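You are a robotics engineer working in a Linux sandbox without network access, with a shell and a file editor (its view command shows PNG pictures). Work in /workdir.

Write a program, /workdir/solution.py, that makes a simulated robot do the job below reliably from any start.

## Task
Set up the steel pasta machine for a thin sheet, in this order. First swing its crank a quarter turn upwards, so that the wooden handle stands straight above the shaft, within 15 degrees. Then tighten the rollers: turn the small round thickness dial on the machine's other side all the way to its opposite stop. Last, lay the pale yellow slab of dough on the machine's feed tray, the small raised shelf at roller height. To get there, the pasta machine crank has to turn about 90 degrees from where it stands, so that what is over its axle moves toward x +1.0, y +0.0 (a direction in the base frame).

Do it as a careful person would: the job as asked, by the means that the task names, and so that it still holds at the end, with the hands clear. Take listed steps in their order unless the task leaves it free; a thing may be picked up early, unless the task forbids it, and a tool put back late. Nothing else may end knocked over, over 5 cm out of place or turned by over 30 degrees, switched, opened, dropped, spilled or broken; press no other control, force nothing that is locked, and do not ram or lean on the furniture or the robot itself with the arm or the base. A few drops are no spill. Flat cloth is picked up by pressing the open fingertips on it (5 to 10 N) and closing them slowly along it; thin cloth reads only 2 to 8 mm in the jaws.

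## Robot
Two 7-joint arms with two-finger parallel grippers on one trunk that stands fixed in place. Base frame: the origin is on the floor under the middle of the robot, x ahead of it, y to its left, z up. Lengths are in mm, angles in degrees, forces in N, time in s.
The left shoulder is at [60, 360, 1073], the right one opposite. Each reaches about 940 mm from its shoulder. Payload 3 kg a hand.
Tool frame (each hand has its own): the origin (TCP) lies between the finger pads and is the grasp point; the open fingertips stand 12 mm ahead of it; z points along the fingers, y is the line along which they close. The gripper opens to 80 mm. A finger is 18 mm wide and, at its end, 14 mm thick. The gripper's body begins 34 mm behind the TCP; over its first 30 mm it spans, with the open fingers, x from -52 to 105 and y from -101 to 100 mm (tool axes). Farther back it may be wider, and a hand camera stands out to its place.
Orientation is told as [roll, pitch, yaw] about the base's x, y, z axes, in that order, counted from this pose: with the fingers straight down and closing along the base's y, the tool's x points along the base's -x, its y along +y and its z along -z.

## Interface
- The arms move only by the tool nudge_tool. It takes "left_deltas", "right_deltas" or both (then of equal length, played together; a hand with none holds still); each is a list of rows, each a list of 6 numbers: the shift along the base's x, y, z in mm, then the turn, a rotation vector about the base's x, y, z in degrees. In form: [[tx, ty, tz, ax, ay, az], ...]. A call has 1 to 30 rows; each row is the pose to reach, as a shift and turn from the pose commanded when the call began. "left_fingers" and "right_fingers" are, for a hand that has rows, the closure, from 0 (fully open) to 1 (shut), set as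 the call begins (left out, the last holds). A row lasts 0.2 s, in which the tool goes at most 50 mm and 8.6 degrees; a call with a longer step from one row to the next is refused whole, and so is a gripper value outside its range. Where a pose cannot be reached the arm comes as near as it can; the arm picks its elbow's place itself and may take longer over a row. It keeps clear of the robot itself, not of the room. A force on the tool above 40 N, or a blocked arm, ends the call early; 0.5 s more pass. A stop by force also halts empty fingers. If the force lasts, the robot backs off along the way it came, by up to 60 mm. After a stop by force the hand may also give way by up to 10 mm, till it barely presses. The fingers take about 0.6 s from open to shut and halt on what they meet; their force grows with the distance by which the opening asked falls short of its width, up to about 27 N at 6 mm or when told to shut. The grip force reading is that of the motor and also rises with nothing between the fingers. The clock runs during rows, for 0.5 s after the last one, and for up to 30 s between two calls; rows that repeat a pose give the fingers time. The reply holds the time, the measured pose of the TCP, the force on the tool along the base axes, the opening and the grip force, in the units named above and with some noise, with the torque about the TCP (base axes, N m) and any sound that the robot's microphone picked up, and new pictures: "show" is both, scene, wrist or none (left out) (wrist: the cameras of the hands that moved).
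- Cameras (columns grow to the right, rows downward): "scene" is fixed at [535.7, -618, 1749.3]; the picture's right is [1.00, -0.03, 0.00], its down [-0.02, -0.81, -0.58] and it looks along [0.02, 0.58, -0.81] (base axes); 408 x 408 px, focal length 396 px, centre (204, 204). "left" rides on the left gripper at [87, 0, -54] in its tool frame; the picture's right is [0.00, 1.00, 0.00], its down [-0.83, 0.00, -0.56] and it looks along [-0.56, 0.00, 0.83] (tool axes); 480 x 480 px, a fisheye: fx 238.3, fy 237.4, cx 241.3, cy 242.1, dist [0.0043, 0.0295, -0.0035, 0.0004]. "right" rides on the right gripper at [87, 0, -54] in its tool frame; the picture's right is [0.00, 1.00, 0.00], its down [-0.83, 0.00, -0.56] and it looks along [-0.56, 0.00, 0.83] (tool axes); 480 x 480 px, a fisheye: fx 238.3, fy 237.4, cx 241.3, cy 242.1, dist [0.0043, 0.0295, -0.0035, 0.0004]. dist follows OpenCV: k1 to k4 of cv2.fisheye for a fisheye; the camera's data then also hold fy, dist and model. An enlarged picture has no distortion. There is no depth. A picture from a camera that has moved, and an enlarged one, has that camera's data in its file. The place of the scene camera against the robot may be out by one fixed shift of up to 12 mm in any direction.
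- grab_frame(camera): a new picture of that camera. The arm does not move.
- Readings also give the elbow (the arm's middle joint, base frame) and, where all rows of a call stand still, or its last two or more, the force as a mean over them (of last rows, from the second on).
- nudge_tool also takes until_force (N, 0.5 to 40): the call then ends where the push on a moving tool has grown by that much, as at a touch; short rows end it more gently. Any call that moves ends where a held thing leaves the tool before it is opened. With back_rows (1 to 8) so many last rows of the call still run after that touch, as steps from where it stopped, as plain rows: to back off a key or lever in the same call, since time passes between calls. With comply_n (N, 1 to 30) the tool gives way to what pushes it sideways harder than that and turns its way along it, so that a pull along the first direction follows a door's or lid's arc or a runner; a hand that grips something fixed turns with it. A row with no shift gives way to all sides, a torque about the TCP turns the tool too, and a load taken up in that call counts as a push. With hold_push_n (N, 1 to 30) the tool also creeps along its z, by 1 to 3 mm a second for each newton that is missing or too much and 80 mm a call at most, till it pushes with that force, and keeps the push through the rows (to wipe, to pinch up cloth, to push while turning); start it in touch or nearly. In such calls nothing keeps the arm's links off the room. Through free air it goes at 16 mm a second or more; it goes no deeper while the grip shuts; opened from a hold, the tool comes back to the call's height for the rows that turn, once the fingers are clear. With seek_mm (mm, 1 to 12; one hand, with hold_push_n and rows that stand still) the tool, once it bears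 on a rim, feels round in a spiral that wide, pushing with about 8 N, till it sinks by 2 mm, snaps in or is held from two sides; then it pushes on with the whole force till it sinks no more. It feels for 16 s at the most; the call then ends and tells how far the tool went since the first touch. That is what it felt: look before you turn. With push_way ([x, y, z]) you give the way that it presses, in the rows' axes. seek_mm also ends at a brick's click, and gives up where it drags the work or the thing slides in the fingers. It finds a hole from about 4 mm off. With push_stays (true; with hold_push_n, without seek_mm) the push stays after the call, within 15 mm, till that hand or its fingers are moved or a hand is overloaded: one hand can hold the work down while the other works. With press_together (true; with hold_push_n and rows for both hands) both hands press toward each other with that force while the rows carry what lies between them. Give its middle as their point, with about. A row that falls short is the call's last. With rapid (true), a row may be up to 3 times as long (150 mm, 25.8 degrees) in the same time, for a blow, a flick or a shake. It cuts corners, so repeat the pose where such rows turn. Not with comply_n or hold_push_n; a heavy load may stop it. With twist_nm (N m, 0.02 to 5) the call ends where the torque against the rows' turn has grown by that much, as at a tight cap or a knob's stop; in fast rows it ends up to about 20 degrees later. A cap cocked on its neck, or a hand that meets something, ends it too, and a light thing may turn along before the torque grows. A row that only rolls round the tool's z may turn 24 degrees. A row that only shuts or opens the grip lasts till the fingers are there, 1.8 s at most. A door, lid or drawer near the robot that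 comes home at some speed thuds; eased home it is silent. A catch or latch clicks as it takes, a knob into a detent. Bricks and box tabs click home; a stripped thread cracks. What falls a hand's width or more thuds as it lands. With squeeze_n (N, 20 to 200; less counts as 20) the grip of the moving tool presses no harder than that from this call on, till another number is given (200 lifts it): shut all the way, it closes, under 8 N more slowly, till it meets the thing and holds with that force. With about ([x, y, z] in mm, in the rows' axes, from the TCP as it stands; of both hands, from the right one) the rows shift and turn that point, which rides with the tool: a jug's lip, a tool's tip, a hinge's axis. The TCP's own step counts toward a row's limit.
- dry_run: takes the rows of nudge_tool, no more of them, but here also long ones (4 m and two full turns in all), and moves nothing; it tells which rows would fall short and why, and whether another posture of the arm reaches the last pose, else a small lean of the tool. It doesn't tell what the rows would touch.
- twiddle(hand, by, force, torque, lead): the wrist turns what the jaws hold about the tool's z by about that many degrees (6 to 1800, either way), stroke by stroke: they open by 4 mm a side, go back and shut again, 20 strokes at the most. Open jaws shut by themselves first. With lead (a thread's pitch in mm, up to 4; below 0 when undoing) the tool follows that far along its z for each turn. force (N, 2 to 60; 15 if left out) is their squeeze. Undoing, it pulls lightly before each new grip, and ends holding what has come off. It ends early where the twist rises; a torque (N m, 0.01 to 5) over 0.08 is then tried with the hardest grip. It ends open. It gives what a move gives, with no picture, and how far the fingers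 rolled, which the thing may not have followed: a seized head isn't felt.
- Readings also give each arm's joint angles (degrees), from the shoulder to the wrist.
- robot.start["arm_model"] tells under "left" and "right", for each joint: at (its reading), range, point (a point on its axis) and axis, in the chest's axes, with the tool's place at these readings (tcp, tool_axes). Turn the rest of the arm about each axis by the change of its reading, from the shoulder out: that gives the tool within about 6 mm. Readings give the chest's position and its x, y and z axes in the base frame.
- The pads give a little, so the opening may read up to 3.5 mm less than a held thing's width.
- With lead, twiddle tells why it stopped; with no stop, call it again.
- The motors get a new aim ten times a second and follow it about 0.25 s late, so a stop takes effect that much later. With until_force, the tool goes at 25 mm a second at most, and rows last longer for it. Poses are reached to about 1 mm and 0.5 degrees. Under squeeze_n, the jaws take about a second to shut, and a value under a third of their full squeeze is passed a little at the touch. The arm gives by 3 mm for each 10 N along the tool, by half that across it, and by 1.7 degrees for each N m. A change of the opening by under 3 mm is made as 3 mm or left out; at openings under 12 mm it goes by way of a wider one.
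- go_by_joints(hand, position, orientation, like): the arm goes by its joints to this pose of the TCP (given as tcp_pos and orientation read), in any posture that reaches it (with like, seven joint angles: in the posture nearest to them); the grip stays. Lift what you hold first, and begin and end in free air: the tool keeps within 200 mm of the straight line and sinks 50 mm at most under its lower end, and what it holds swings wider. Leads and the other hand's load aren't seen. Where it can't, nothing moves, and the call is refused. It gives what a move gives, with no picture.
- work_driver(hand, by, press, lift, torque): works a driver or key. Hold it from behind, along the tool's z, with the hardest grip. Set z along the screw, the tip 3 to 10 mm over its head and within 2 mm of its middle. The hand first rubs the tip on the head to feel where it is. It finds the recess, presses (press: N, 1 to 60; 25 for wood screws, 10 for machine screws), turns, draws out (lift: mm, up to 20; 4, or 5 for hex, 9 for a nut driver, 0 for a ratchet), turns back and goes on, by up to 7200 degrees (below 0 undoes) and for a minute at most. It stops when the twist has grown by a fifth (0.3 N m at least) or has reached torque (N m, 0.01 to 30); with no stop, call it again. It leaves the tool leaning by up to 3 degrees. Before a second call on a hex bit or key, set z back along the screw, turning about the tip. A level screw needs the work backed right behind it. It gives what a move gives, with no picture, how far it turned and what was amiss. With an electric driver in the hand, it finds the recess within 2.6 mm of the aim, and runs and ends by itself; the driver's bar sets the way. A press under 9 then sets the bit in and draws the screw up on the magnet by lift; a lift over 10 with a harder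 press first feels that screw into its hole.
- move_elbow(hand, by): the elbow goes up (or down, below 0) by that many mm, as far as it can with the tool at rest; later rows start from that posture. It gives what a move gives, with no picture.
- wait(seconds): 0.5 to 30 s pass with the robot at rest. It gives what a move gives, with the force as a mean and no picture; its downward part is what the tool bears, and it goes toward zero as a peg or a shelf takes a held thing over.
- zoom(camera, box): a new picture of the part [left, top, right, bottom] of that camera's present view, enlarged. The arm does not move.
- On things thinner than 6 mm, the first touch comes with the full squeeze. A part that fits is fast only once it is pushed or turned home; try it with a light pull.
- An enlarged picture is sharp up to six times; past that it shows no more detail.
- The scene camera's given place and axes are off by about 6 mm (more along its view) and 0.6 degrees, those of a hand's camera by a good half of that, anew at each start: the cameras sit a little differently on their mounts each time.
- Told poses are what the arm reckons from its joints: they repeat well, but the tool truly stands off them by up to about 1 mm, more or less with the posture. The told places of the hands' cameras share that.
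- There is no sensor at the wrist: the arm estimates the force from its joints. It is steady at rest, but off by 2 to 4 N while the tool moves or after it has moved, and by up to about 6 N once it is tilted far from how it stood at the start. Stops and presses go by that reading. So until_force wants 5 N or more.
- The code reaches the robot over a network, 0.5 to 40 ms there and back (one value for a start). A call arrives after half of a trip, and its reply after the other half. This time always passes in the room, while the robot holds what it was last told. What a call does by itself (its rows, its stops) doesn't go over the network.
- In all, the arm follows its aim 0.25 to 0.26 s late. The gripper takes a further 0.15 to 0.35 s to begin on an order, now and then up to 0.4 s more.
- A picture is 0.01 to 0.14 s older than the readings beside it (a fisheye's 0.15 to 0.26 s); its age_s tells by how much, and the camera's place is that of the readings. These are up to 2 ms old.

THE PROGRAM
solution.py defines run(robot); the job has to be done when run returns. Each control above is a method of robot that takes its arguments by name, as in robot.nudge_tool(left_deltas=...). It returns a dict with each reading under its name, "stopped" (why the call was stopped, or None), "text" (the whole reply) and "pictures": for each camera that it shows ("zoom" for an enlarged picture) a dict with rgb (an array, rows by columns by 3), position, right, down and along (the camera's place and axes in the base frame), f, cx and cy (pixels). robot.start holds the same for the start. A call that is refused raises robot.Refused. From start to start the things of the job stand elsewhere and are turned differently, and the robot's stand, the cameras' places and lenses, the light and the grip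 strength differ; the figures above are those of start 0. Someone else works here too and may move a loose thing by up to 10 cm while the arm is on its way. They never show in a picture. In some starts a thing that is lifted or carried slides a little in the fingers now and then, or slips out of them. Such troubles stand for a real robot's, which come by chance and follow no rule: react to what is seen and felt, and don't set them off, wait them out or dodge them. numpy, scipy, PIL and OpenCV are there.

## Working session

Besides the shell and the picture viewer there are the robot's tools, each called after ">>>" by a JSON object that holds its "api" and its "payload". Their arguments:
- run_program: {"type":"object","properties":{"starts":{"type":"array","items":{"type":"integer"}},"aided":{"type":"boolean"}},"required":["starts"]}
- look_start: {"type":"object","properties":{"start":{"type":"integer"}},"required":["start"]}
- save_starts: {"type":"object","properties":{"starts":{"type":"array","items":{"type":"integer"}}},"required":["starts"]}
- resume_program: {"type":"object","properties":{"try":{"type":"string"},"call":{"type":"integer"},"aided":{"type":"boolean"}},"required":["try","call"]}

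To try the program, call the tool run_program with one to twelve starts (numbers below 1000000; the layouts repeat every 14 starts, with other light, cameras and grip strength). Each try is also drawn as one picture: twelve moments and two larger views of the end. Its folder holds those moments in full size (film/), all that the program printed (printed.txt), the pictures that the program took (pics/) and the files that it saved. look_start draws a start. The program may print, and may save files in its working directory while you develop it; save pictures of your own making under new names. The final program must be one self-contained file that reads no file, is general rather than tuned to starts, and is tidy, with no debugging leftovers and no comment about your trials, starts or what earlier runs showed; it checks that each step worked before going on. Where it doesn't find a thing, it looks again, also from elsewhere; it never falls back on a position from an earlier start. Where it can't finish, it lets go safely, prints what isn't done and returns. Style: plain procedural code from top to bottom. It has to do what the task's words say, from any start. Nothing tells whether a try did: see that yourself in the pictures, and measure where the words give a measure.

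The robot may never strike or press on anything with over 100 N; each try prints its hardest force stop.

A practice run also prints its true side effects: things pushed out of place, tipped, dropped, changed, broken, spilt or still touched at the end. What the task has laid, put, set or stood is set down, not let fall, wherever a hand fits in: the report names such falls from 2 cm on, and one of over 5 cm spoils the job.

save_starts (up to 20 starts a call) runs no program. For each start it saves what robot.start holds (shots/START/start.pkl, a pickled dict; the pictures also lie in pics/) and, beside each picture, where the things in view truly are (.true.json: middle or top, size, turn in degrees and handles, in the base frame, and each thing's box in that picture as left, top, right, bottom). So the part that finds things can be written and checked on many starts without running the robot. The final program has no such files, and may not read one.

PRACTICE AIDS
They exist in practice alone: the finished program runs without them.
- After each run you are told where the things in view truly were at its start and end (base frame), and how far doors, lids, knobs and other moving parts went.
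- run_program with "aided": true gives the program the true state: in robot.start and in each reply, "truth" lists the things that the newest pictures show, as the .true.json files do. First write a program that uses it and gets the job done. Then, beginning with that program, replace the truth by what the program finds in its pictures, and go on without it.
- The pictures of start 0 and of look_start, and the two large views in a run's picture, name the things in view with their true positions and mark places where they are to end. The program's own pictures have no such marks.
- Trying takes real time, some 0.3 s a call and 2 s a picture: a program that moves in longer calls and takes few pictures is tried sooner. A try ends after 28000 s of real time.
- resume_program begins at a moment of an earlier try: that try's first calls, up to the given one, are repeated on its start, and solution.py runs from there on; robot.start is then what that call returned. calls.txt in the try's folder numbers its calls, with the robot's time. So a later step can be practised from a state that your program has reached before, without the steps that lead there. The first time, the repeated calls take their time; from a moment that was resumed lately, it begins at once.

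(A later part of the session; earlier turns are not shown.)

>>> {"api": "run_program", "payload": {"starts": [100,101,102,103,104,105,106,107,108,109,110,111]}}

```text
start 100: the program ran to its end; ended at 250 s after 126 calls; force stops 0; side effects: none; picture: runs/020_start100/film.png
truly, at the start (base frame, mm): pasta machine crank middle [712.0, 177.0, 980.0], turned to 90.0 degrees (shut 0.0, open 360.0); pasta machine thickness dial middle [758.0, 235.0, 980.0], turned to 180.0 degrees (shut 0.0, open 180.0); slab of pasta dough middle [680.0, -159.0, 899.0], turned 180.0 degrees; pasta machine feed tray top [792.0, 221.0, 1012.0], turned -90.0 degrees; baking chest corks drawer middle [667.0, 647.0, 1318.0], slid to 0.0 (shut 0.0, open 115.0); pasta machine middle [688.0, 221.0, 952.0], turned -90.0 degrees; plastic board middle [680.0, -159.0, 885.0], turned 180.0 degrees; radicchio leaf middle [680.0, 520.0, 892.0], turned -90.0 degrees
truly, at the end (base frame, mm): pasta machine crank middle [735.0, 178.0, 1000.0], turned to 179.4 degrees (shut 0.0, open 360.0); pasta machine thickness dial middle [762.0, 236.0, 980.0], turned to -0.0 degrees (shut 0.0, open 180.0); slab of pasta dough middle [799.0, 218.0, 1020.0], turned -112.0 degrees; pasta machine feed tray top [795.0, 221.0, 1012.0], turned -90.0 degrees
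truly, parts that move: pasta machine crank turns from 0 (shut) to 360 (open) degrees: 90 at the start, 90 to 179.4 on the way, 179.4 at the end; pasta machine thickness dial turns from 0 (shut) to 180 (open) degrees: 180 at the start, -0 to 180 on the way, -0 at the end; baking chest corks drawer slides from 0 (shut) to 115 (open) mm: 0 at the start, 0 to 0 on the way, 0 at the end; salad spinner crank turns from 0 (shut) to 360 (open) degrees: 0 at the start, 0 to 0 on the way, 0 at the end; salad spinner lid turns from 0 (shut) to 100 (open) degrees: -0 at the start, -0 to -0 on the way, -0 at the end; salad spinner basket turns from 0 (shut) to 360 (open) degrees: 0 at the start, 0 to 0 on the way, 0 at the end; bench tool unit top drawer slides from 0 (shut) to 560 (open) mm: 0 at the start, 0 to 0 on the way, 0 at the end

start 101: the program ran to its end; ended at 245 s after 124 calls; force stops 0; side effects: none; picture: runs/020_start101/film.png
truly, at the start (base frame, mm): pasta machine crank middle [662.0, 96.0, 980.0], turned to 90.0 degrees (shut 0.0, open 360.0); pasta machine thickness dial middle [707.0, 155.0, 980.0], turned to 180.0 degrees (shut 0.0, open 180.0); slab of pasta dough middle [630.0, -240.0, 899.0], turned 180.0 degrees; pasta machine feed tray top [742.0, 140.0, 1012.0], turned -90.0 degrees; plastic board middle [630.0, -240.0, 885.0], turned -180.0 degrees; pasta machine middle [638.0, 140.0, 952.0], turned -90.0 degrees; radicchio leaf middle [630.0, 570.0, 892.0], turned -90.0 degrees; radicchio leaf middle [705.0, 527.0, 892.0], turned 30.0 degrees; salad plate middle [680.0, 570.0, 889.0], turned 180.0 degrees; radicchio leaf middle [705.0, 613.0, 892.0], turned 150.0 degrees; jug of rice middle [862.0, -57.0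, 930.0], turned 90.0 degrees
truly, at the end (base frame, mm): pasta machine crank middle [683.0, 98.0, 1000.0], turned to 177.2 degrees (shut 0.0, open 360.0); pasta machine thickness dial middle [713.0, 155.0, 980.0], turned to -0.0 degrees (shut 0.0, open 180.0); slab of pasta dough middle [751.0, 134.0, 1020.0], turned -130.0 degrees; pasta machine feed tray top [746.0, 139.0, 1012.0], turned -92.0 degrees; plastic board middle [630.0, -240.0, 885.0], turned 180.0 degrees
truly, parts that move: pasta machine crank turns from 0 (shut) to 360 (open) degrees: 90 at the start, 90 to 177.2 on the way, 177.2 at the end; pasta machine thickness dial turns from 0 (shut) to 180 (open) degrees: 180 at the start, -0 to 180 on the way, -0 at the end; bench tool unit top drawer slides from 0 (shut) to 560 (open) mm: 0 at the start, 0 to 0 on the way, 0 at the end; salad spinner crank turns from 0 (shut) to 360 (open) degrees: 0 at the start, 0 to 0 on the way, 0 at the end; salad spinner lid turns from 0 (shut) to 100 (open) degrees: -0 at the start, -0 to -0 on the way, -0 at the end; salad spinner basket turns from 0 (shut) to 360 (open) degrees: 0 at the start, 0 to 0 on the way, 0 at the end

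start 102: the program ran to its end; ended at 229 s after 120 calls; force stops 0; side effects: none; picture: runs/020_start102/film.png
truly, at the start (base frame, mm): pasta machine crank middle [662.0, 14.0, 980.0], turned to 90.0 degrees (shut 0.0, open 360.0); pasta machine thickness dial middle [707.0, 73.0, 980.0], turned to 180.0 degrees (shut 0.0, open 180.0); slab of pasta dough middle [630.0, -322.0, 899.0], turned 180.0 degrees; pasta machine feed tray top [742.0, 58.0, 1012.0], turned -90.0 degrees; radicchio leaf middle [705.0, 327.0, 892.0], turned 30.0 degrees; pasta machine middle [638.0, 58.0, 952.0], turned -90.0 degrees; radicchio leaf middle [630.0, 370.0, 892.0], turned -90.0 degrees; plastic board middle [630.0, -322.0, 885.0], turned -180.0 degrees; salad plate middle [680.0, 370.0, 889.0], turned 180.0 degrees; radicchio leaf middle [705.0, 413.0, 892.0], turned 150.0 degrees; jug of rice middle [862.0, -139.0, 930.0], turned 90.0 degrees; weighing bowl middle [862.0, -332.0, 911.0], turned 180.0 degrees; salad spinner crank middle [1040.0, 291.0, 1065.0], turned to 0.0 degrees (shut 0.0, open 360.0)
truly, at the end (base frame, mm): pasta machine crank middle [683.0, 16.0, 1000.0], turned to 176.9 degrees (shut 0.0, open 360.0); pasta machine thickness dial middle [712.0, 73.0, 980.0], turned to -0.0 degrees (shut 0.0, open 180.0); slab of pasta dough middle [748.0, 52.0, 1020.0], turned -123.0 degrees; pasta machine feed tray top [744.0, 58.0, 1012.0], turned -91.0 degrees; plastic board middle [630.0, -322.0, 885.0], turned -180.0 degrees; radicchio leaf middle [630.0, 370.0, 892.0], turned -90.0 degrees
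truly, parts that move: pasta machine crank turns from 0 (shut) to 360 (open) degrees: 90 at the start, 89.8 to 176.9 on the way, 176.9 at the end; pasta machine thickness dial turns from 0 (shut) to 180 (open) degrees: 180 at the start, -0 to 180 on the way, -0 at the end; salad spinner crank turns from 0 (shut) to 360 (open) degrees: 0 at the start, 0 to 0 on the way, 0 at the end; baking chest crown caps drawer slides from 0 (shut) to 115 (open) mm: -0 at the start, -0 to -0 on the way, -0 at the end; salad spinner lid turns from 0 (shut) to 100 (open) degrees: -0 at the start, -0 to -0 on the way, -0 at the end; salad spinner basket turns from 0 (shut) to 360 (open) degrees: 0 at the start, 0 to 0 on the way, 0 at the end; bench tool unit top drawer slides from 0 (shut) to 560 (open) mm: 0 at the start, 0 to 0 on the way, 0 at the end; bench tool unit middle drawer slides from 0 (shut) to 560 (open) mm: 0 at the start, 0 to 0 on the way, 0 at the end

start 103: the program ran to its end; ended at 283 s after 150 calls; force stops 0; side effects: none; picture: runs/020_start103/film.png
truly, at the start (base frame, mm): pasta machine crank middle [603.0, -410.0, 980.0], turned to 90.0 degrees (shut 0.0, open 360.0); pasta machine thickness dial middle [676.0, -401.0, 980.0], turned to 180.0 degrees (shut 0.0, open 180.0); slab of pasta dough middle [342.0, -625.0, 899.0], turned 135.0 degrees; pasta machine feed tray top [690.0, -436.0, 1012.0], turned -135.0 degrees; plastic board middle [342.0, -625.0, 885.0], turned 135.0 degrees; pasta machine middle [616.0, -362.0, 952.0], turned -135.0 degrees
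truly, at the end (base frame, mm): pasta machine crank middle [620.0, -423.0, 1000.0], turned to 175.8 degrees (shut 0.0, open 360.0); pasta machine thickness dial middle [682.0, -405.0, 980.0], turned to 0.0 degrees (shut 0.0, open 180.0); slab of pasta dough middle [693.0, -443.0, 1020.0], turned -141.0 degrees; pasta machine feed tray top [693.0, -439.0, 1012.0], turned -138.0 degrees; balcony door middle [649.0, 521.0, 1107.0], slid to 0.0 (shut 0.0, open 425.0); pasta machine middle [623.0, -362.0, 952.0], turned -138.0 degrees
truly, parts that move: pasta machine crank turns from 0 (shut) to 360 (open) degrees: 90 at the start, 90 to 175.8 on the way, 175.8 at the end; pasta machine thickness dial turns from 0 (shut) to 180 (open) degrees: 180 at the start, -0 to 180 on the way, 0 at the end; balcony door slides from 0 (shut) to 425 (open) mm: 0 at the start, 0 to 0 on the way, 0 at the end; bench tool unit top drawer slides from 0 (shut) to 560 (open) mm: 0 at the start, 0 to 0 on the way, 0 at the end; kitchen scale tare button slides from 0 (shut) to 2 (open) mm: -0 at the start, -0 to -0 on the way, -0 at the end; salad spinner crank turns from 0 (shut) to 360 (open) degrees: 0 at the start, 0 to 0 on the way, 0 at the end; salad spinner lid turns from 0 (shut) to 100 (open) degrees: -0 at the start, -0 to -0 on the way, -0 at the end; salad spinner basket turns from 0 (shut) to 360 (open) degrees: 0 at the start, 0 to 0 on the way, 0 at the end

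start 104: the program ran to its end; ended at 295 s after 150 calls; force stops 0; side effects: none; picture: runs/020_start104/film.png
truly, at the start (base frame, mm): pasta machine crank middle [762.0, -14.0, 980.0], turned to 90.0 degrees (shut 0.0, open 360.0); pasta machine thickness dial middle [807.0, 44.0, 980.0], turned to 180.0 degrees (shut 0.0, open 180.0); slab of pasta dough middle [730.0, -350.0, 899.0], turned 180.0 degrees; pasta machine feed tray top [842.0, 30.0, 1012.0], turned -90.0 degrees; plastic board middle [730.0, -350.0, 885.0], turned 180.0 degrees
truly, at the end (base frame, mm): pasta machine crank middle [783.0, -13.0, 1000.0], turned to 176.3 degrees (shut 0.0, open 360.0); pasta machine thickness dial middle [813.0, 44.0, 980.0], turned to 0.0 degrees (shut 0.0, open 180.0); slab of pasta dough middle [849.0, 28.0, 1020.0], turned -152.0 degrees; pasta machine feed tray top [846.0, 29.0, 1012.0], turned -91.0 degrees; balcony door middle [191.0, 627.0, 1107.0], slid to 0.0 (shut 0.0, open 425.0)
truly, parts that move: pasta machine crank turns from 0 (shut) to 360 (open) degrees: 90 at the start, 90 to 176.3 on the way, 176.3 at the end; pasta machine thickness dial turns from 0 (shut) to 180 (open) degrees: 180 at the start, -0 to 180 on the way, 0 at the end; balcony door slides from 0 (shut) to 425 (open) mm: 0 at the start, 0 to 0 on the way, 0 at the end; baking chest corks drawer slides from 0 (shut) to 115 (open) mm: 0 at the start, 0 to 0 on the way, 0 at the end; salad spinner crank turns from 0 (shut) to 360 (open) degrees: 0 at the start, 0 to 0 on the way, 0 at the end; salad spinner lid turns from 0 (shut) to 100 (open) degrees: -0 at the start, -0 to -0 on the way, -0 at the end; salad spinner basket turns from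 0 (shut) to 360 (open) degrees: 0 at the start, 0 to 0 on the way, 0 at the end; baking chest crown caps drawer slides from 0 (shut) to 115 (open) mm: -0 at the start, -0 to -0 on the way, -0 at the end

start 105: the program ran to its end; ended at 280 s after 152 calls; force stops 0; side effects: none; picture: runs/020_start105/film.png
truly, at the start (base frame, mm): pasta machine crank middle [444.0, 493.0, 980.0], turned to 90.0 degrees (shut 0.0, open 360.0); pasta machine thickness dial middle [435.0, 566.0, 980.0], turned to 180.0 degrees (shut 0.0, open 180.0); slab of pasta dough middle [659.0, 232.0, 899.0], turned -135.0 degrees; pasta machine feed tray top [470.0, 580.0, 1012.0], turned -45.0 degrees; pasta machine middle [396.0, 506.0, 952.0], turned -45.0 degrees; plastic board middle [659.0, 232.0, 885.0], turned -135.0 degrees
truly, at the end (base frame, mm): pasta machine crank middle [459.0, 507.0, 1000.0], turned to 179.3 degrees (shut 0.0, open 360.0); pasta machine thickness dial middle [437.0, 568.0, 980.0], turned to -0.0 degrees (shut 0.0, open 180.0); slab of pasta dough middle [475.0, 580.0, 1020.0], turned -45.0 degrees; pasta machine feed tray top [471.0, 581.0, 1012.0], turned -45.0 degrees; pasta machine middle [397.0, 507.0, 952.0], turned -45.0 degrees
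truly, parts that move: pasta machine crank turns from 0 (shut) to 360 (open) degrees: 90 at the start, 89.9 to 179.3 on the way, 179.3 at the end; pasta machine thickness dial turns from 0 (shut) to 180 (open) degrees: 180 at the start, -0 to 180 on the way, -0 at the end; bench tool unit top drawer slides from 0 (shut) to 560 (open) mm: 0 at the start, 0 to 0 on the way, 0 at the end; bench tool unit middle drawer slides from 0 (shut) to 560 (open) mm: 0 at the start, 0 to 0 on the way, 0 at the end

start 106: the program ran to its end; ended at 239 s after 130 calls; force stops 0; side effects: none; picture: runs/020_start106/film.png
truly, at the start (base frame, mm): pasta machine crank middle [662.0, 256.0, 980.0], turned to 90.0 degrees (shut 0.0, open 360.0); pasta machine thickness dial middle [708.0, 314.0, 980.0], turned to 180.0 degrees (shut 0.0, open 180.0); slab of pasta dough middle [630.0, -80.0, 899.0], turned 180.0 degrees; pasta machine feed tray top [742.0, 300.0, 1012.0], turned -90.0 degrees; baking chest corks drawer middle [617.0, 697.0, 1318.0], slid to 0.0 (shut 0.0, open 115.0); baking chest stock drawer middle [617.0, 697.0, 1408.0], slid to 0.0 (shut 0.0, open 115.0); plastic board middle [630.0, -80.0, 885.0], turned 180.0 degrees; baking chest crown caps drawer middle [739.0, 697.0, 1318.0], slid to -0.0 (shut 0.0, open 115.0); radicchio leaf middle [630.0, 570.0, 892.0], turned -90.0 degrees; pasta machine middle [638.0, 300.0, 952.0], turned -90.0 degrees; baking chest mushroom drawer middle [739.0, 697.0, 1408.0], slid to -0.0 (shut 0.0, open 115.0); radicchio leaf middle [705.0, 526.0, 892.0], turned 30.0 degrees; salad plate middle [680.0, 570.0, 889.0], turned 180.0 degrees; radicchio leaf middle [705.0, 613.0, 892.0], turned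 150.0 degrees; jug of rice middle [862.0, 103.0, 930.0], turned 90.0 degrees
truly, at the end (base frame, mm): pasta machine crank middle [683.0, 257.0, 1000.0], turned to 177.3 degrees (shut 0.0, open 360.0); pasta machine thickness dial middle [711.0, 315.0, 980.0], turned to -0.0 degrees (shut 0.0, open 180.0); slab of pasta dough middle [747.0, 299.0, 1020.0], turned 84.0 degrees; pasta machine feed tray top [744.0, 300.0, 1012.0], turned -90.0 degrees; pasta machine middle [640.0, 301.0, 952.0], turned -90.0 degrees
truly, parts that move: pasta machine crank turns from 0 (shut) to 360 (open) degrees: 90 at the start, 89.9 to 177.3 on the way, 177.3 at the end; pasta machine thickness dial turns from 0 (shut) to 180 (open) degrees: 180 at the start, -0 to 180 on the way, -0 at the end; baking chest corks drawer slides from 0 (shut) to 115 (open) mm: 0 at the start, 0 to 0 on the way, 0 at the end; baking chest stock drawer slides from 0 (shut) to 115 (open) mm: 0 at the start, 0 to 0 on the way, 0 at the end; baking chest crown caps drawer slides from 0 (shut) to 115 (open) mm: -0 at the start, -0 to -0 on the way, -0 at the end; baking chest mushroom drawer slides from 0 (shut) to 115 (open) mm: -0 at the start, -0 to -0 on the way, -0 at the end; salad spinner crank turns from 0 (shut) to 360 (open) degrees: 0 at the start, 0 to 0 on the way, 0 at the end; salad spinner lid turns from 0 (shut) to 100 (open) degrees: -0 at the start, -0 to -0 on the way, -0 at the end

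start 107: the program ran to its end; ended at 275 s after 142 calls; force stops 0; side effects: none; picture: runs/020_start107/film.png
truly, at the start (base frame, mm): pasta machine crank middle [759.0, 186.0, 980.0], turned to 90.0 degrees (shut 0.0, open 360.0); pasta machine thickness dial middle [805.0, 244.0, 980.0], turned to 180.0 degrees (shut 0.0, open 180.0); slab of pasta dough middle [727.0, -150.0, 899.0], turned 180.0 degrees; pasta machine feed tray top [839.0, 230.0, 1012.0], turned -90.0 degrees; baking chest corks drawer middle [617.0, 747.0, 1318.0], slid to 0.0 (shut 0.0, open 115.0); radicchio leaf middle [630.0, 620.0, 892.0], turned -90.0 degrees; radicchio leaf middle [705.0, 576.0, 892.0], turned 30.0 degrees
truly, at the end (base frame, mm): pasta machine crank middle [781.0, 187.0, 1000.0], turned to 178.8 degrees (shut 0.0, open 360.0); pasta machine thickness dial middle [809.0, 245.0, 980.0], turned to -0.0 degrees (shut 0.0, open 180.0); slab of pasta dough middle [846.0, 227.0, 1020.0], turned -122.0 degrees; pasta machine feed tray top [842.0, 230.0, 1012.0], turned -90.0 degrees
truly, parts that move: pasta machine crank turns from 0 (shut) to 360 (open) degrees: 90 at the start, 90 to 178.8 on the way, 178.8 at the end; pasta machine thickness dial turns from 0 (shut) to 180 (open) degrees: 180 at the start, -0 to 180 on the way, -0 at the end; baking chest corks drawer slides from 0 (shut) to 115 (open) mm: 0 at the start, 0 to 0 on the way, 0 at the end; bench tool unit top drawer slides from 0 (shut) to 560 (open) mm: 0 at the start, 0 to 0 on the way, 0 at the end; kitchen scale tare button slides from 0 (shut) to 2 (open) mm: -0 at the start, -0 to -0 on the way, -0 at the end; salad spinner crank turns from 0 (shut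) to 360 (open) degrees: 0 at the start, 0 to 0 on the way, 0 at the end; salad spinner lid turns from 0 (shut) to 100 (open) degrees: -0 at the start, -0 to -0 on the way, -0 at the end; salad spinner basket turns from 0 (shut) to 360 (open) degrees: 0 at the start, 0 to 0 on the way, 0 at the end

start 108: the program ran to its end; ended at 241 s after 127 calls; force stops 0; side effects: none; picture: runs/020_start108/film.png
truly, at the start (base frame, mm): pasta machine crank middle [662.0, 223.0, 980.0], turned to 90.0 degrees (shut 0.0, open 360.0); pasta machine thickness dial middle [708.0, 281.0, 980.0], turned to 180.0 degrees (shut 0.0, open 180.0); slab of pasta dough middle [630.0, -113.0, 899.0], turned 180.0 degrees; pasta machine feed tray top [742.0, 267.0, 1012.0], turned -90.0 degrees; baking chest corks drawer middle [617.0, 697.0, 1318.0], slid to 0.0 (shut 0.0, open 115.0); baking chest stock drawer middle [617.0, 697.0, 1408.0], slid to 0.0 (shut 0.0, open 115.0); pasta machine middle [638.0, 267.0, 952.0], turned -90.0 degrees; baking chest crown caps drawer middle [739.0, 697.0, 1318.0], slid to -0.0 (shut 0.0, open 115.0); radicchio leaf middle [630.0, 570.0, 892.0], turned -90.0 degrees; plastic board middle [630.0, -113.0, 885.0], turned 180.0 degrees; radicchio leaf middle [705.0, 526.0, 892.0], turned 30.0 degrees; salad plate middle [680.0, 570.0, 889.0], turned 180.0 degrees; baking chest mushroom drawer middle [739.0, 697.0, 1408.0], slid to -0.0 (shut 0.0, open 115.0); radicchio leaf middle [705.0, 613.0, 892.0], turned 150.0 degrees; jug of rice middle [862.0, 70.0, 930.0], turned 90.0 degrees
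truly, at the end (base frame, mm): pasta machine crank middle [682.0, 223.0, 1000.0], turned to 178.1 degrees (shut 0.0, open 360.0); pasta machine thickness dial middle [709.0, 282.0, 980.0], turned to -0.0 degrees (shut 0.0, open 180.0); slab of pasta dough middle [743.0, 268.0, 1020.0], turned 90.0 degrees; pasta machine feed tray top [742.0, 268.0, 1012.0], turned -89.0 degrees; pasta machine middle [637.0, 266.0, 952.0], turned -89.0 degrees
truly, parts that move: pasta machine crank turns from 0 (shut) to 360 (open) degrees: 90 at the start, 89.1 to 178.1 on the way, 178.1 at the end; pasta machine thickness dial turns from 0 (shut) to 180 (open) degrees: 180 at the start, -0 to 180 on the way, -0 at the end; baking chest corks drawer slides from 0 (shut) to 115 (open) mm: 0 at the start, 0 to 0 on the way, 0 at the end; baking chest stock drawer slides from 0 (shut) to 115 (open) mm: 0 at the start, 0 to 0 on the way, 0 at the end; baking chest crown caps drawer slides from 0 (shut) to 115 (open) mm: -0 at the start, -0 to -0 on the way, -0 at the end; baking chest mushroom drawer slides from 0 (shut) to 115 (open) mm: -0 at the start, -0 to -0 on the way, -0 at the end; salad spinner crank turns from 0 (shut) to 360 (open) degrees: 0 at the start, 0 to 0 on the way, 0 at the end; salad spinner lid turns from 0 (shut) to 100 (open) degrees: -0 at the start, -0 to -0 on the way, -0 at the end

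start 109: the program ran to its end; ended at 290 s after 158 calls; force stops 0; side effects: none; picture: runs/020_start109/film.png
truly, at the start (base frame, mm): pasta machine crank middle [662.0, 27.0, 980.0], turned to 90.0 degrees (shut 0.0, open 360.0); pasta machine thickness dial middle [707.0, 86.0, 980.0], turned to 180.0 degrees (shut 0.0, open 180.0); slab of pasta dough middle [630.0, -309.0, 899.0], turned 180.0 degrees; pasta machine feed tray top [742.0, 71.0, 1012.0], turned -90.0 degrees; pasta machine middle [638.0, 71.0, 952.0], turned -90.0 degrees; plastic board middle [630.0, -309.0, 885.0], turned -180.0 degrees; jug of rice middle [862.0, -126.0, 930.0], turned 90.0 degrees; weighing bowl middle [862.0, -319.0, 911.0], turned 180.0 degrees; radicchio leaf middle [630.0, 520.0, 892.0], turned -90.0 degrees; radicchio leaf middle [705.0, 477.0, 892.0], turned 30.0 degrees
truly, at the end (base frame, mm): pasta machine crank middle [682.0, 29.0, 1000.0], turned to 176.9 degrees (shut 0.0, open 360.0); pasta machine thickness dial middle [712.0, 86.0, 980.0], turned to 0.0 degrees (shut 0.0, open 180.0); slab of pasta dough middle [750.0, 67.0, 1020.0], turned -126.0 degrees; pasta machine feed tray top [744.0, 71.0, 1012.0], turned -92.0 degrees; plastic board middle [630.0, -309.0, 885.0], turned -180.0 degrees
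truly, parts that move: pasta machine crank turns from 0 (shut) to 360 (open) degrees: 90 at the start, 89.8 to 176.9 on the way, 176.9 at the end; pasta machine thickness dial turns from 0 (shut) to 180 (open) degrees: 180 at the start, -0 to 180 on the way, 0 at the end; bench tool unit top drawer slides from 0 (shut) to 560 (open) mm: 0 at the start, 0 to 0 on the way, 0 at the end; salad spinner crank turns from 0 (shut) to 360 (open) degrees: 0 at the start, 0 to 0 on the way, 0 at the end; salad spinner lid turns from 0 (shut) to 100 (open) degrees: -0 at the start, -0 to -0 on the way, -0 at the end; bench tool unit middle drawer slides from 0 (shut) to 560 (open) mm: 0 at the start, 0 to 0 on the way, 0 at the end
Could not lay the dough on the tray this time: the dough is not in the fingers

start 110: the program ran to its end; ended at 232 s after 119 calls; force stops 0; side effects: none; picture: runs/020_start110/film.png
truly, at the start (base frame, mm): pasta machine crank middle [662.0, 115.0, 980.0], turned to 90.0 degrees (shut 0.0, open 360.0); pasta machine thickness dial middle [707.0, 174.0, 980.0], turned to 180.0 degrees (shut 0.0, open 180.0); slab of pasta dough middle [630.0, -221.0, 899.0], turned 180.0 degrees; pasta machine feed tray top [742.0, 159.0, 1012.0], turned -90.0 degrees; baking chest corks drawer middle [617.0, 648.0, 1318.0], slid to 0.0 (shut 0.0, open 115.0); pasta machine middle [638.0, 159.0, 952.0], turned -90.0 degrees; radicchio leaf middle [630.0, 520.0, 892.0], turned -90.0 degrees; radicchio leaf middle [705.0, 477.0, 892.0], turned 30.0 degrees; plastic board middle [630.0, -221.0, 885.0], turned -180.0 degrees; salad plate middle [680.0, 520.0, 889.0], turned 180.0 degrees
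truly, at the end (base frame, mm): pasta machine crank middle [682.0, 116.0, 1000.0], turned to 178.0 degrees (shut 0.0, open 360.0); pasta machine thickness dial middle [711.0, 174.0, 980.0], turned to -0.0 degrees (shut 0.0, open 180.0); slab of pasta dough middle [748.0, 158.0, 1020.0], turned -95.0 degrees; pasta machine feed tray top [743.0, 159.0, 1012.0], turned -91.0 degrees
truly, parts that move: pasta machine crank turns from 0 (shut) to 360 (open) degrees: 90 at the start, 89.9 to 178 on the way, 178 at the end; pasta machine thickness dial turns from 0 (shut) to 180 (open) degrees: 180 at the start, -0 to 180 on the way, -0 at the end; baking chest corks drawer slides from 0 (shut) to 115 (open) mm: 0 at the start, 0 to 0 on the way, 0 at the end; bench tool unit top drawer slides from 0 (shut) to 560 (open) mm: 0 at the start, 0 to 0 on the way, 0 at the end; salad spinner crank turns from 0 (shut) to 360 (open) degrees: 0 at the start, 0 to 0 on the way, 0 at the end; salad spinner lid turns from 0 (shut) to 100 (open) degrees: -0 at the start, -0 to -0 on the way, -0 at the end; salad spinner basket turns from 0 (shut) to 360 (open) degrees: 0 at the start, 0 to 0 on the way, 0 at the end; baking chest crown caps drawer slides from 0 (shut) to 115 (open) mm: -0 at the start, -0 to -0 on the way, -0 at the end

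start 111: the program ran to its end; ended at 247 s after 126 calls; force stops 0; side effects: none; picture: runs/020_start111/film.png
truly, at the start (base frame, mm): pasta machine crank middle [662.0, 121.0, 980.0], turned to 90.0 degrees (shut 0.0, open 360.0); pasta machine thickness dial middle [707.0, 180.0, 980.0], turned to 180.0 degrees (shut 0.0, open 180.0); slab of pasta dough middle [630.0, -215.0, 899.0], turned 180.0 degrees; pasta machine feed tray top [742.0, 165.0, 1012.0], turned -90.0 degrees; baking chest corks drawer middle [617.0, 648.0, 1318.0], slid to 0.0 (shut 0.0, open 115.0); plastic board middle [630.0, -215.0, 885.0], turned -180.0 degrees; pasta machine middle [638.0, 165.0, 952.0], turned -90.0 degrees; radicchio leaf middle [630.0, 520.0, 892.0], turned -90.0 degrees; radicchio leaf middle [705.0, 477.0, 892.0], turned 30.0 degrees; weighing bowl middle [862.0, -225.0, 911.0], turned 180.0 degrees; jug of rice middle [862.0, -32.0, 930.0], turned 90.0 degrees
truly, at the end (base frame, mm): pasta machine crank middle [681.0, 123.0, 1000.0], turned to 176.6 degrees (shut 0.0, open 360.0); pasta machine thickness dial middle [709.0, 181.0, 980.0], turned to -0.0 degrees (shut 0.0, open 180.0); slab of pasta dough middle [744.0, 172.0, 1020.0], turned -91.0 degrees; pasta machine feed tray top [742.0, 167.0, 1012.0], turned -90.0 degrees
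truly, parts that move: pasta machine crank turns from 0 (shut) to 360 (open) degrees: 90 at the start, 90 to 176.6 on the way, 176.6 at the end; pasta machine thickness dial turns from 0 (shut) to 180 (open) degrees: 180 at the start, -0 to 180 on the way, -0 at the end; baking chest corks drawer slides from 0 (shut) to 115 (open) mm: 0 at the start, 0 to 0 on the way, 0 at the end; bench tool unit top drawer slides from 0 (shut) to 560 (open) mm: 0 at the start, 0 to 0 on the way, 0 at the end; salad spinner crank turns from 0 (shut) to 360 (open) degrees: 0 at the start, 0 to 0 on the way, 0 at the end; salad spinner lid turns from 0 (shut) to 100 (open) degrees: -0 at the start, -0 to -0 on the way, -0 at the end; salad spinner basket turns from 0 (shut) to 360 (open) degrees: 0 at the start, 0 to 0 on the way, 0 at the end; baking chest crown caps drawer slides from 0 (shut) to 115 (open) mm: 0 at the start, 0 to 0 on the way, 0 at the end
```

```bash
cd /workdir && sed -n 88,122p runs/020_start109/calls.txt | awk '{printf "%s:%s:%s  ", $1,$2,substr($4,1,1)}'; echo; ls runs/020_start109 runs/020_start109/pics | tr '\n' ' ' | cut -c1-1500; cat /tmp/s.py
```

```text
88:178.3:n  89:178.3:g  90:180.0:n  91:180.0:g  92:182.9:n  93:186.0:n  94:186.9:n  95:186.9:g  96:188.7:n  97:190.4:n  98:191.5:n  99:193.2:n  100:194.4:n  101:195.5:n  102:198.3:n  103:201.0:n  104:203.0:n  105:203.0:g  106:205.0:n  107:207.7:n  108:210.5:n  109:210.5:g  110:212.7:n  111:215.0:n  112:216.8:n  113:218.5:n  114:220.3:n  115:222.0:n  116:222.0:g  117:222.1:g  118:222.1:g  119:224.6:n  120:224.6:g  121:227.1:n  122:229.8:n  
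runs/020_start109: calls.txt film film.png pics printed.txt solution.py  runs/020_start109/pics: 000_left.json 000_left.png 000_right.json 000_right.png 000_scene.json 000_scene.png 003_scene.json 003_scene.png 004_left.json 004_left.png 005_right.json 005_right.png 011_right.json 011_right.png 014_right.json 014_right.png 016_right.json 016_right.png 020_right.json 020_right.png 031_right.json 031_right.png 041_right.json 041_right.png 052_left.json 052_left.png 055_left.json 055_left.png 057_left.json 057_left.png 061_left.json 061_left.png 072_left.json 072_left.png 083_left.json 083_left.png 093_left.json 093_left.png 102_scene.json 102_scene.png 103_left.json 103_left.png 104_right.json 104_right.png 106_right.json 106_right.png 112_right.json 112_right.png 114_right.json 114_right.png 116_right.json 116_right.png 121_right.json 121_right.png 132_right.json 132_right.png 137_right.json 137_right.png 145_scene.json 145_scene.png 146_left.json 146_left.png 147_right.json 147_right.png 149_right.json 149_right.png 154_right.json 154_right.png 157_right.json 157_right.png 159_right.json 159_right.png 163_right.json 163_right.png 173_right.json 173_right.png 180_right.json 180_right.png 181_right.json 181_right.png 188_right.json 188_right.png 
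import sys; sys.path.insert(0,'/workdir')
from data import *
R=run(sys.argv[1]); k=[i for i,p in enumerate(R) if p['camera']=='scene'][1]
sel=[p for p in R[k:] if p['camera']!='scene' and p['position'][2]<1280][:int(sys.argv[2])]
save('v/t.png',[cv2.putText(cv2.resize(p['rgb'],(300,300),interpolation=cv2.INTER_AREA),str(p['reading']['t']),(2,14),0,.5,(0,255,255),1) for p in sel],5)
```

View /workdir/runs/020_start109/film.png

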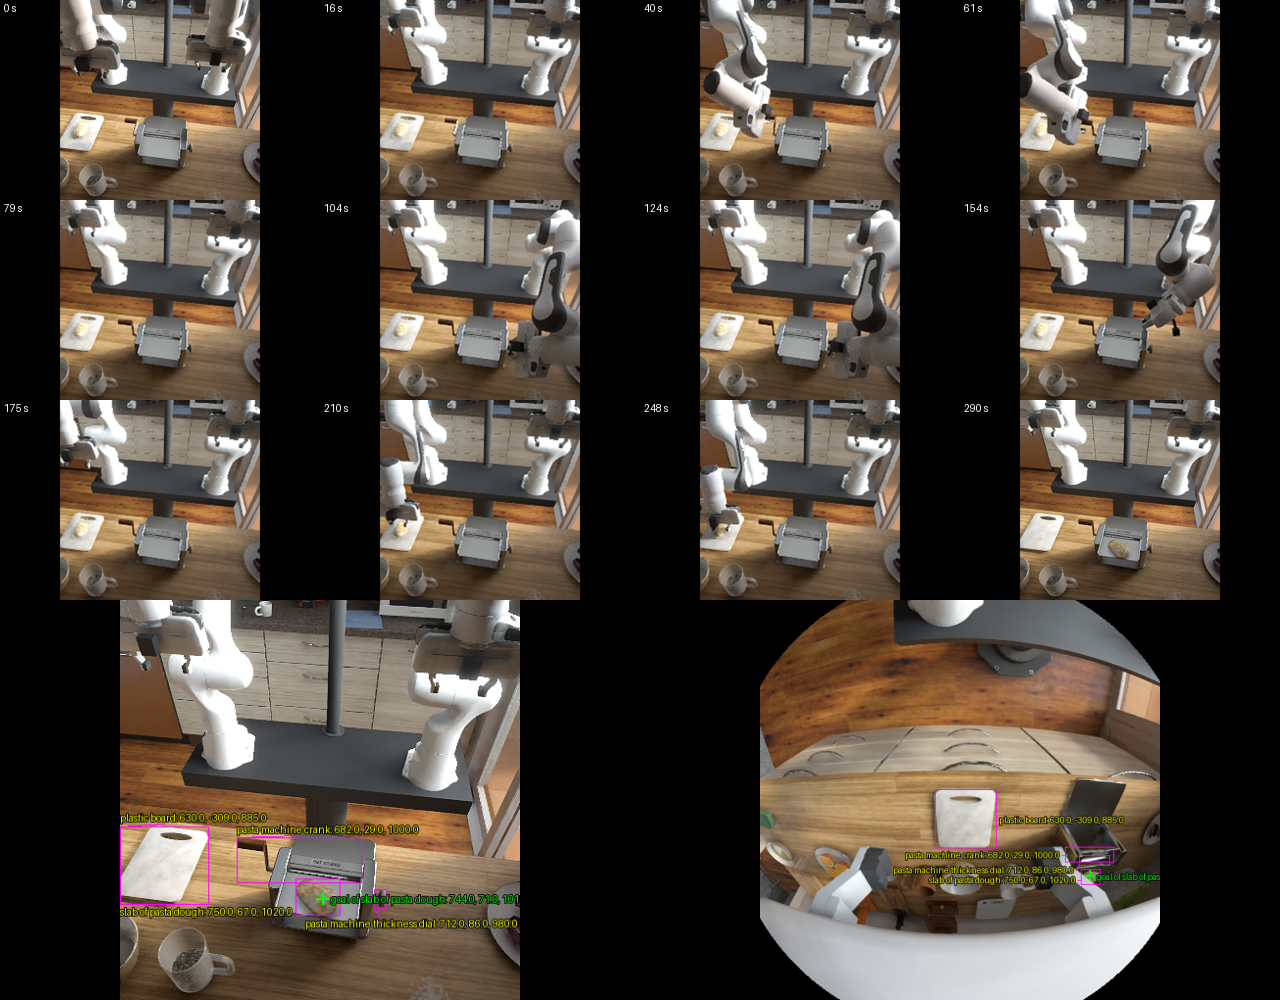

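```bash
cd /workdir && cat > solution.py <<'EOF'
def run(robot):
    h='right'
    def show(tag,r):
        d=[t for t in robot.grab_frame(camera=h)['truth'] if 'dough' in t['name']]
        print(tag,r['t'],r[h+'_tcp_pos'],r[h+'_gripper_width'],r[h+'_grip_force'],r[h+'_ft_force'],r['stopped'],[(t['centre'],t['yaw'],t['tilt']) for t in d], r['text'][-120:] if 'sound' in r['text'] else '')
    show('start',robot.start)
    for z in (0,0,0,4,4,6,10,20):
        show(z,robot.nudge_tool(right_deltas=[[0,0,z,0,0,0]]))
EOF
```

```text
(no output)
```

>>> {"api": "resume_program", "payload": {"try": "020_start109", "call": 100, "aided": true}}

```text
start 109: the program ran to its end; ended at 201 s after 17 calls; force stops 0; side effects: none; picture: runs/021_start109/film.png
truly, at the start (base frame, mm): pasta machine crank middle [662.0, 27.0, 980.0], turned to 90.0 degrees (shut 0.0, open 360.0); pasta machine thickness dial middle [707.0, 86.0, 980.0], turned to 180.0 degrees (shut 0.0, open 180.0); slab of pasta dough middle [630.0, -309.0, 899.0], turned 180.0 degrees; pasta machine feed tray top [742.0, 71.0, 1012.0], turned -90.0 degrees; pasta machine middle [638.0, 71.0, 952.0], turned -90.0 degrees; plastic board middle [630.0, -309.0, 885.0], turned -180.0 degrees; jug of rice middle [862.0, -126.0, 930.0], turned 90.0 degrees; weighing bowl middle [862.0, -319.0, 911.0], turned 180.0 degrees; radicchio leaf middle [630.0, 520.0, 892.0], turned -90.0 degrees; radicchio leaf middle [705.0, 477.0, 892.0], turned 30.0 degrees
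truly, at the end (base frame, mm): pasta machine crank middle [682.0, 29.0, 1000.0], turned to 176.9 degrees (shut 0.0, open 360.0); pasta machine thickness dial middle [712.0, 86.0, 980.0], turned to 0.0 degrees (shut 0.0, open 180.0); slab of pasta dough middle [630.0, -310.0, 899.0], turned -179.0 degrees; pasta machine feed tray top [744.0, 71.0, 1012.0], turned -92.0 degrees; plastic board middle [630.0, -309.0, 885.0], turned -180.0 degrees; weighing bowl middle [862.0, -319.0, 911.0], turned 180.0 degrees; jug of coffee beans middle [862.0, -463.0, 925.0], turned -90.0 degrees; jug of rice middle [862.0, -126.0, 930.0], turned 90.0 degrees; bench tool unit top drawer middle [827.0, -280.0, 724.0], slid to 0.0 (shut 0.0, open 560.0); walnut middle [838.0, -610.0, 900.0], turned 180.0 degrees; walnut middle [874.0, -589.0, 900.0], turned 60.0 degrees; nut dish middle [862.0, -610.0, 894.0], turned 180.0 degrees; pasta machine middle [640.0, 74.0, 952.0], turned -92.0 degrees; walnut middle [874.0, -631.0, 900.0], turned -60.0 degrees
truly, parts that move: pasta machine crank turns from 0 (shut) to 360 (open) degrees: 90 at the start, 89.8 to 176.9 on the way, 176.9 at the end; pasta machine thickness dial turns from 0 (shut) to 180 (open) degrees: 180 at the start, -0 to 180 on the way, 0 at the end; bench tool unit top drawer slides from 0 (shut) to 560 (open) mm: 0 at the start, 0 to 0 on the way, 0 at the end; salad spinner crank turns from 0 (shut) to 360 (open) degrees: 0 at the start, 0 to 0 on the way, 0 at the end; salad spinner lid turns from 0 (shut) to 100 (open) degrees: -0 at the start, -0 to -0 on the way, -0 at the end; bench tool unit middle drawer slides from 0 (shut) to 560 (open) mm: 0 at the start, 0 to 0 on the way, 0 at the end
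start 194.4 [630.7, -310.4, 908.4] 56.0 1.2 [1.6, 0.8, -2.2] None [([630.0, -310.0, 899.0], -180.0, 0)] 
0 195.2 [630.7, -310.4, 908.4] 56.0 1.4 [1.7, 0.7, -2.1] None [([630.0, -310.0, 899.0], -180.0, 0)] 
0 196.0 [630.7, -310.4, 908.4] 56.0 1.4 [1.7, 0.7, -2.2] None [([630.0, -310.0, 899.0], -180.0, 0)] 
0 196.8 [630.7, -310.4, 908.4] 56.0 0.9 [1.7, 0.7, -2.1] None [([630.0, -310.0, 899.0], -180.0, 0)] 
4 197.6 [630.6, -310.2, 911.5] 56.0 0.9 [0.7, 0.5, -3.2] None [([630.0, -310.0, 903.0], -180.0, 0)] 
4 198.4 [630.7, -310.1, 915.5] 56.0 1.1 [1.3, 1.0, -2.8] None [([630.0, -310.0, 906.0], -180.0, 0)] 
6 199.2 [630.6, -310.2, 921.8] 56.0 1.4 [1.4, -0.6, -1.9] None [([630.0, -310.0, 913.0], -180.0, 0)] 
10 200.0 [630.5, -310.2, 932.5] 55.6 0.0 [0.1, 0.2, -2.2] None [([630.0, -310.0, 899.0], -179.0, 0)] 
20 200.7 [630.5, -310.3, 952.1] 55.6 0.2 [2.1, 0.7, -1.1] None [([630.0, -310.0, 899.0], -179.0, 0)]
```

```bash
cd /workdir && cat > solution.py <<'EOF'
def run(robot):
    h='right'
    def show(tag,r):
        d=[t for t in robot.grab_frame(camera=h)['truth'] if 'dough' in t['name']]
        print(tag,r['t'],r[h+'_tcp_pos'][2],r[h+'_gripper_width'],r[h+'_grip_force'],r['stopped'] and r['stopped'][:55],[(t['centre'],t['tilt']) for t in d], r['text'][-120:] if 'sound' in r['text'] else '')
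    show('close',robot.nudge_tool(right_deltas=[[0,0,0,0,0,0]]*6,right_fingers=1-53.5/80,squeeze_n=20))
    for k in range(4): r=robot.nudge_tool(right_deltas=[[0,0,0,0,0,0]]*3)
    show('still',r)
    for z in (0,4,4,6,10,10,0,0,0):
        show(z,robot.nudge_tool(right_deltas=[[0,0,z,0,0,0]]))
EOF
```

```text
(no output)
```

>>> {"api": "resume_program", "payload": {"try": "020_start109", "call": 95, "aided": true}}

```text
start 109: the program ran to its end; ended at 201 s after 25 calls; force stops 0; side effects: dough is still touched; picture: runs/022_start109/film.png
truly, at the start (base frame, mm): pasta machine crank middle [662.0, 27.0, 980.0], turned to 90.0 degrees (shut 0.0, open 360.0); pasta machine thickness dial middle [707.0, 86.0, 980.0], turned to 180.0 degrees (shut 0.0, open 180.0); slab of pasta dough middle [630.0, -309.0, 899.0], turned 180.0 degrees; pasta machine feed tray top [742.0, 71.0, 1012.0], turned -90.0 degrees; pasta machine middle [638.0, 71.0, 952.0], turned -90.0 degrees; plastic board middle [630.0, -309.0, 885.0], turned -180.0 degrees; jug of rice middle [862.0, -126.0, 930.0], turned 90.0 degrees; weighing bowl middle [862.0, -319.0, 911.0], turned 180.0 degrees; radicchio leaf middle [630.0, 520.0, 892.0], turned -90.0 degrees; radicchio leaf middle [705.0, 477.0, 892.0], turned 30.0 degrees
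truly, at the end (base frame, mm): pasta machine crank middle [682.0, 29.0, 1000.0], turned to 176.9 degrees (shut 0.0, open 360.0); pasta machine thickness dial middle [712.0, 86.0, 980.0], turned to 0.0 degrees (shut 0.0, open 180.0); slab of pasta dough middle [630.0, -310.0, 933.0], turned -180.0 degrees; pasta machine feed tray top [744.0, 71.0, 1012.0], turned -92.0 degrees; plastic board middle [630.0, -309.0, 885.0], turned -180.0 degrees; weighing bowl middle [862.0, -319.0, 911.0], turned 180.0 degrees; jug of coffee beans middle [862.0, -463.0, 925.0], turned -90.0 degrees; jug of rice middle [862.0, -126.0, 930.0], turned 90.0 degrees; bench tool unit top drawer middle [827.0, -280.0, 724.0], slid to 0.0 (shut 0.0, open 560.0); walnut middle [838.0, -610.0, 900.0], turned 180.0 degrees; walnut middle [874.0, -589.0, 900.0], turned 60.0 degrees; nut dish middle [862.0, -610.0, 894.0], turned 180.0 degrees; pasta machine middle [640.0, 74.0, 952.0], turned -92.0 degrees; walnut middle [874.0, -631.0, 900.0], turned -60.0 degrees
truly, parts that move: pasta machine crank turns from 0 (shut) to 360 (open) degrees: 90 at the start, 89.8 to 176.9 on the way, 176.9 at the end; pasta machine thickness dial turns from 0 (shut) to 180 (open) degrees: 180 at the start, -0 to 180 on the way, 0 at the end; bench tool unit top drawer slides from 0 (shut) to 560 (open) mm: 0 at the start, 0 to 0 on the way, 0 at the end; salad spinner crank turns from 0 (shut) to 360 (open) degrees: 0 at the start, 0 to 0 on the way, 0 at the end; salad spinner lid turns from 0 (shut) to 100 (open) degrees: -0 at the start, -0 to -0 on the way, -0 at the end; bench tool unit middle drawer slides from 0 (shut) to 560 (open) mm: 0 at the start, 0 to 0 on the way, 0 at the end
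close 188.9 908.0 53.4 2.4 stopped in row 4 (right hand): the held thing left the  [([630.0, -310.0, 899.0], 0)] 
still 193.5 908.0 53.6 2.1 None [([630.0, -310.0, 899.0], 0)] 
0 194.3 908.0 53.4 1.8 None [([630.0, -310.0, 899.0], 0)] 
4 195.1 911.8 53.4 2.2 None [([630.0, -310.0, 903.0], 0)] 
4 195.9 916.1 53.4 2.7 None [([630.0, -310.0, 907.0], 0)] 
6 196.7 921.7 53.4 2.2 None [([630.0, -310.0, 913.0], 0)] 
10 197.5 931.7 53.4 2.1 None [([630.0, -310.0, 923.0], 0)] 
10 198.3 941.2 53.4 2.1 None [([630.0, -310.0, 933.0], 0)] 
0 199.1 941.5 53.4 1.8 None [([630.0, -310.0, 933.0], 0)] 
0 199.9 941.5 53.4 2.2 None [([630.0, -310.0, 933.0], 0)] 
0 200.7 941.5 53.4 2.4 None [([630.0, -310.0, 933.0], 0)]
```

```bash
cd /workdir && cat > solution.py <<'EOF'
def run(robot):
    h='right'
    def show(tag,r):
        d=[t for t in robot.grab_frame(camera=h)['truth'] if 'dough' in t['name']]
        print(tag,r['t'],r[h+'_tcp_pos'][2],r[h+'_gripper_width'],r[h+'_grip_force'],r['stopped'] and r['stopped'][:55],[(t['centre'][2],t['tilt']) for t in d], r['text'][-120:] if 'sound' in r['text'] else '')
    def up(z,n): show(z,robot.nudge_tool(right_deltas=[[0,0,z*(k+1)/n,0,0,0] for k in range(n)]))
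    up(10,10); show('wait',robot.wait(seconds=8))
    for k in range(8): up(3,3)
    up(20,20)
    up(30,1)
EOF
```

```text
(no output)
```

>>> {"api": "resume_program", "payload": {"try": "020_start109", "call": 100, "aided": true}}

```text
start 109: the program ran to its end; ended at 221 s after 24 calls; force stops 0; side effects: none; picture: runs/023_start109/film.png
truly, at the start (base frame, mm): pasta machine crank middle [662.0, 27.0, 980.0], turned to 90.0 degrees (shut 0.0, open 360.0); pasta machine thickness dial middle [707.0, 86.0, 980.0], turned to 180.0 degrees (shut 0.0, open 180.0); slab of pasta dough middle [630.0, -309.0, 899.0], turned 180.0 degrees; pasta machine feed tray top [742.0, 71.0, 1012.0], turned -90.0 degrees; pasta machine middle [638.0, 71.0, 952.0], turned -90.0 degrees; plastic board middle [630.0, -309.0, 885.0], turned -180.0 degrees; jug of rice middle [862.0, -126.0, 930.0], turned 90.0 degrees; weighing bowl middle [862.0, -319.0, 911.0], turned 180.0 degrees; radicchio leaf middle [630.0, 520.0, 892.0], turned -90.0 degrees; radicchio leaf middle [705.0, 477.0, 892.0], turned 30.0 degrees
truly, at the end (base frame, mm): pasta machine crank middle [682.0, 29.0, 1000.0], turned to 176.9 degrees (shut 0.0, open 360.0); pasta machine thickness dial middle [712.0, 86.0, 980.0], turned to 0.0 degrees (shut 0.0, open 180.0); slab of pasta dough middle [631.0, -309.0, 899.0], turned -179.0 degrees; pasta machine feed tray top [744.0, 71.0, 1012.0], turned -92.0 degrees; plastic board middle [630.0, -309.0, 885.0], turned -180.0 degrees; weighing bowl middle [862.0, -319.0, 911.0], turned 180.0 degrees; jug of coffee beans middle [862.0, -463.0, 925.0], turned -90.0 degrees; jug of rice middle [862.0, -126.0, 930.0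], turned 90.0 degrees; bench tool unit top drawer middle [827.0, -280.0, 724.0], slid to 0.0 (shut 0.0, open 560.0); walnut middle [838.0, -610.0, 900.0], turned 180.0 degrees; walnut middle [874.0, -589.0, 900.0], turned 60.0 degrees; pasta machine middle [640.0, 74.0, 952.0], turned -92.0 degrees; nut dish middle [862.0, -610.0, 894.0], turned 180.0 degrees; walnut middle [874.0, -631.0, 900.0], turned -60.0 degrees
truly, parts that move: pasta machine crank turns from 0 (shut) to 360 (open) degrees: 90 at the start, 90 to 176.9 on the way, 176.9 at the end; pasta machine thickness dial turns from 0 (shut) to 180 (open) degrees: 180 at the start, 0 to 180 on the way, 0 at the end; bench tool unit top drawer slides from 0 (shut) to 560 (open) mm: 0 at the start, 0 to 0 on the way, 0 at the end; bench tool unit middle drawer slides from 0 (shut) to 560 (open) mm: 0 at the start, 0 to 0 on the way, 0 at the end
10 196.9 917.8 56.0 1.1 None [(909.0, 0)] 
wait 205.5 917.7 56.0 1.3 None [(909.0, 0)] 
3 206.7 921.3 56.0 0.9 None [(912.0, 0)] 
3 207.9 924.1 56.0 0.5 None [(915.0, 0)] 
3 209.1 927.2 56.0 1.2 None [(918.0, 0)] 
3 210.3 930.1 56.0 1.0 None [(921.0, 0)] 
3 211.5 933.6 56.0 1.3 None [(924.0, 0)] 
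3 212.7 936.1 55.4 0.0 None [(899.0, 0)] 
3 213.9 939.4 55.6 0.0 None [(899.0, 0)] 
3 215.1 941.5 55.6 0.1 None [(899.0, 0)] 
20 219.7 962.2 55.6 0.1 None [(899.0, 0)] 
30 220.5 992.0 55.6 0.1 None [(899.0, 0)]
```

```bash
cd /workdir && cat > solution.py <<'EOF'
def run(robot):
    h='right'
    def show(tag,r):
        d=[t for t in robot.grab_frame(camera=h)['truth'] if 'dough' in t['name']]
        print(tag,r['t'],r[h+'_tcp_pos'],r[h+'_gripper_width'],r[h+'_grip_force'],r['stopped'] and r['stopped'][:55],[(t['centre'],t['tilt']) for t in d])
    show('up',robot.nudge_tool(right_deltas=[[0,0,k+1,0,0,0] for k in range(9)]))
    for a in (20,45,90):
        show(a,robot.nudge_tool(right_deltas=[[-a*(k%2),0,0,0,0,0] for k in (1,1,0,0,1,0,1,0,1,1,0,0)],rapid=a>45))
    for a in (45,90):
        show(a,robot.nudge_tool(right_deltas=[[0,a*(k%2),0,0,0,0] for k in (1,1,0,0,1,0,1,0,1,1,0,0)],rapid=a>45))
EOF
```

```text
(no output)
```

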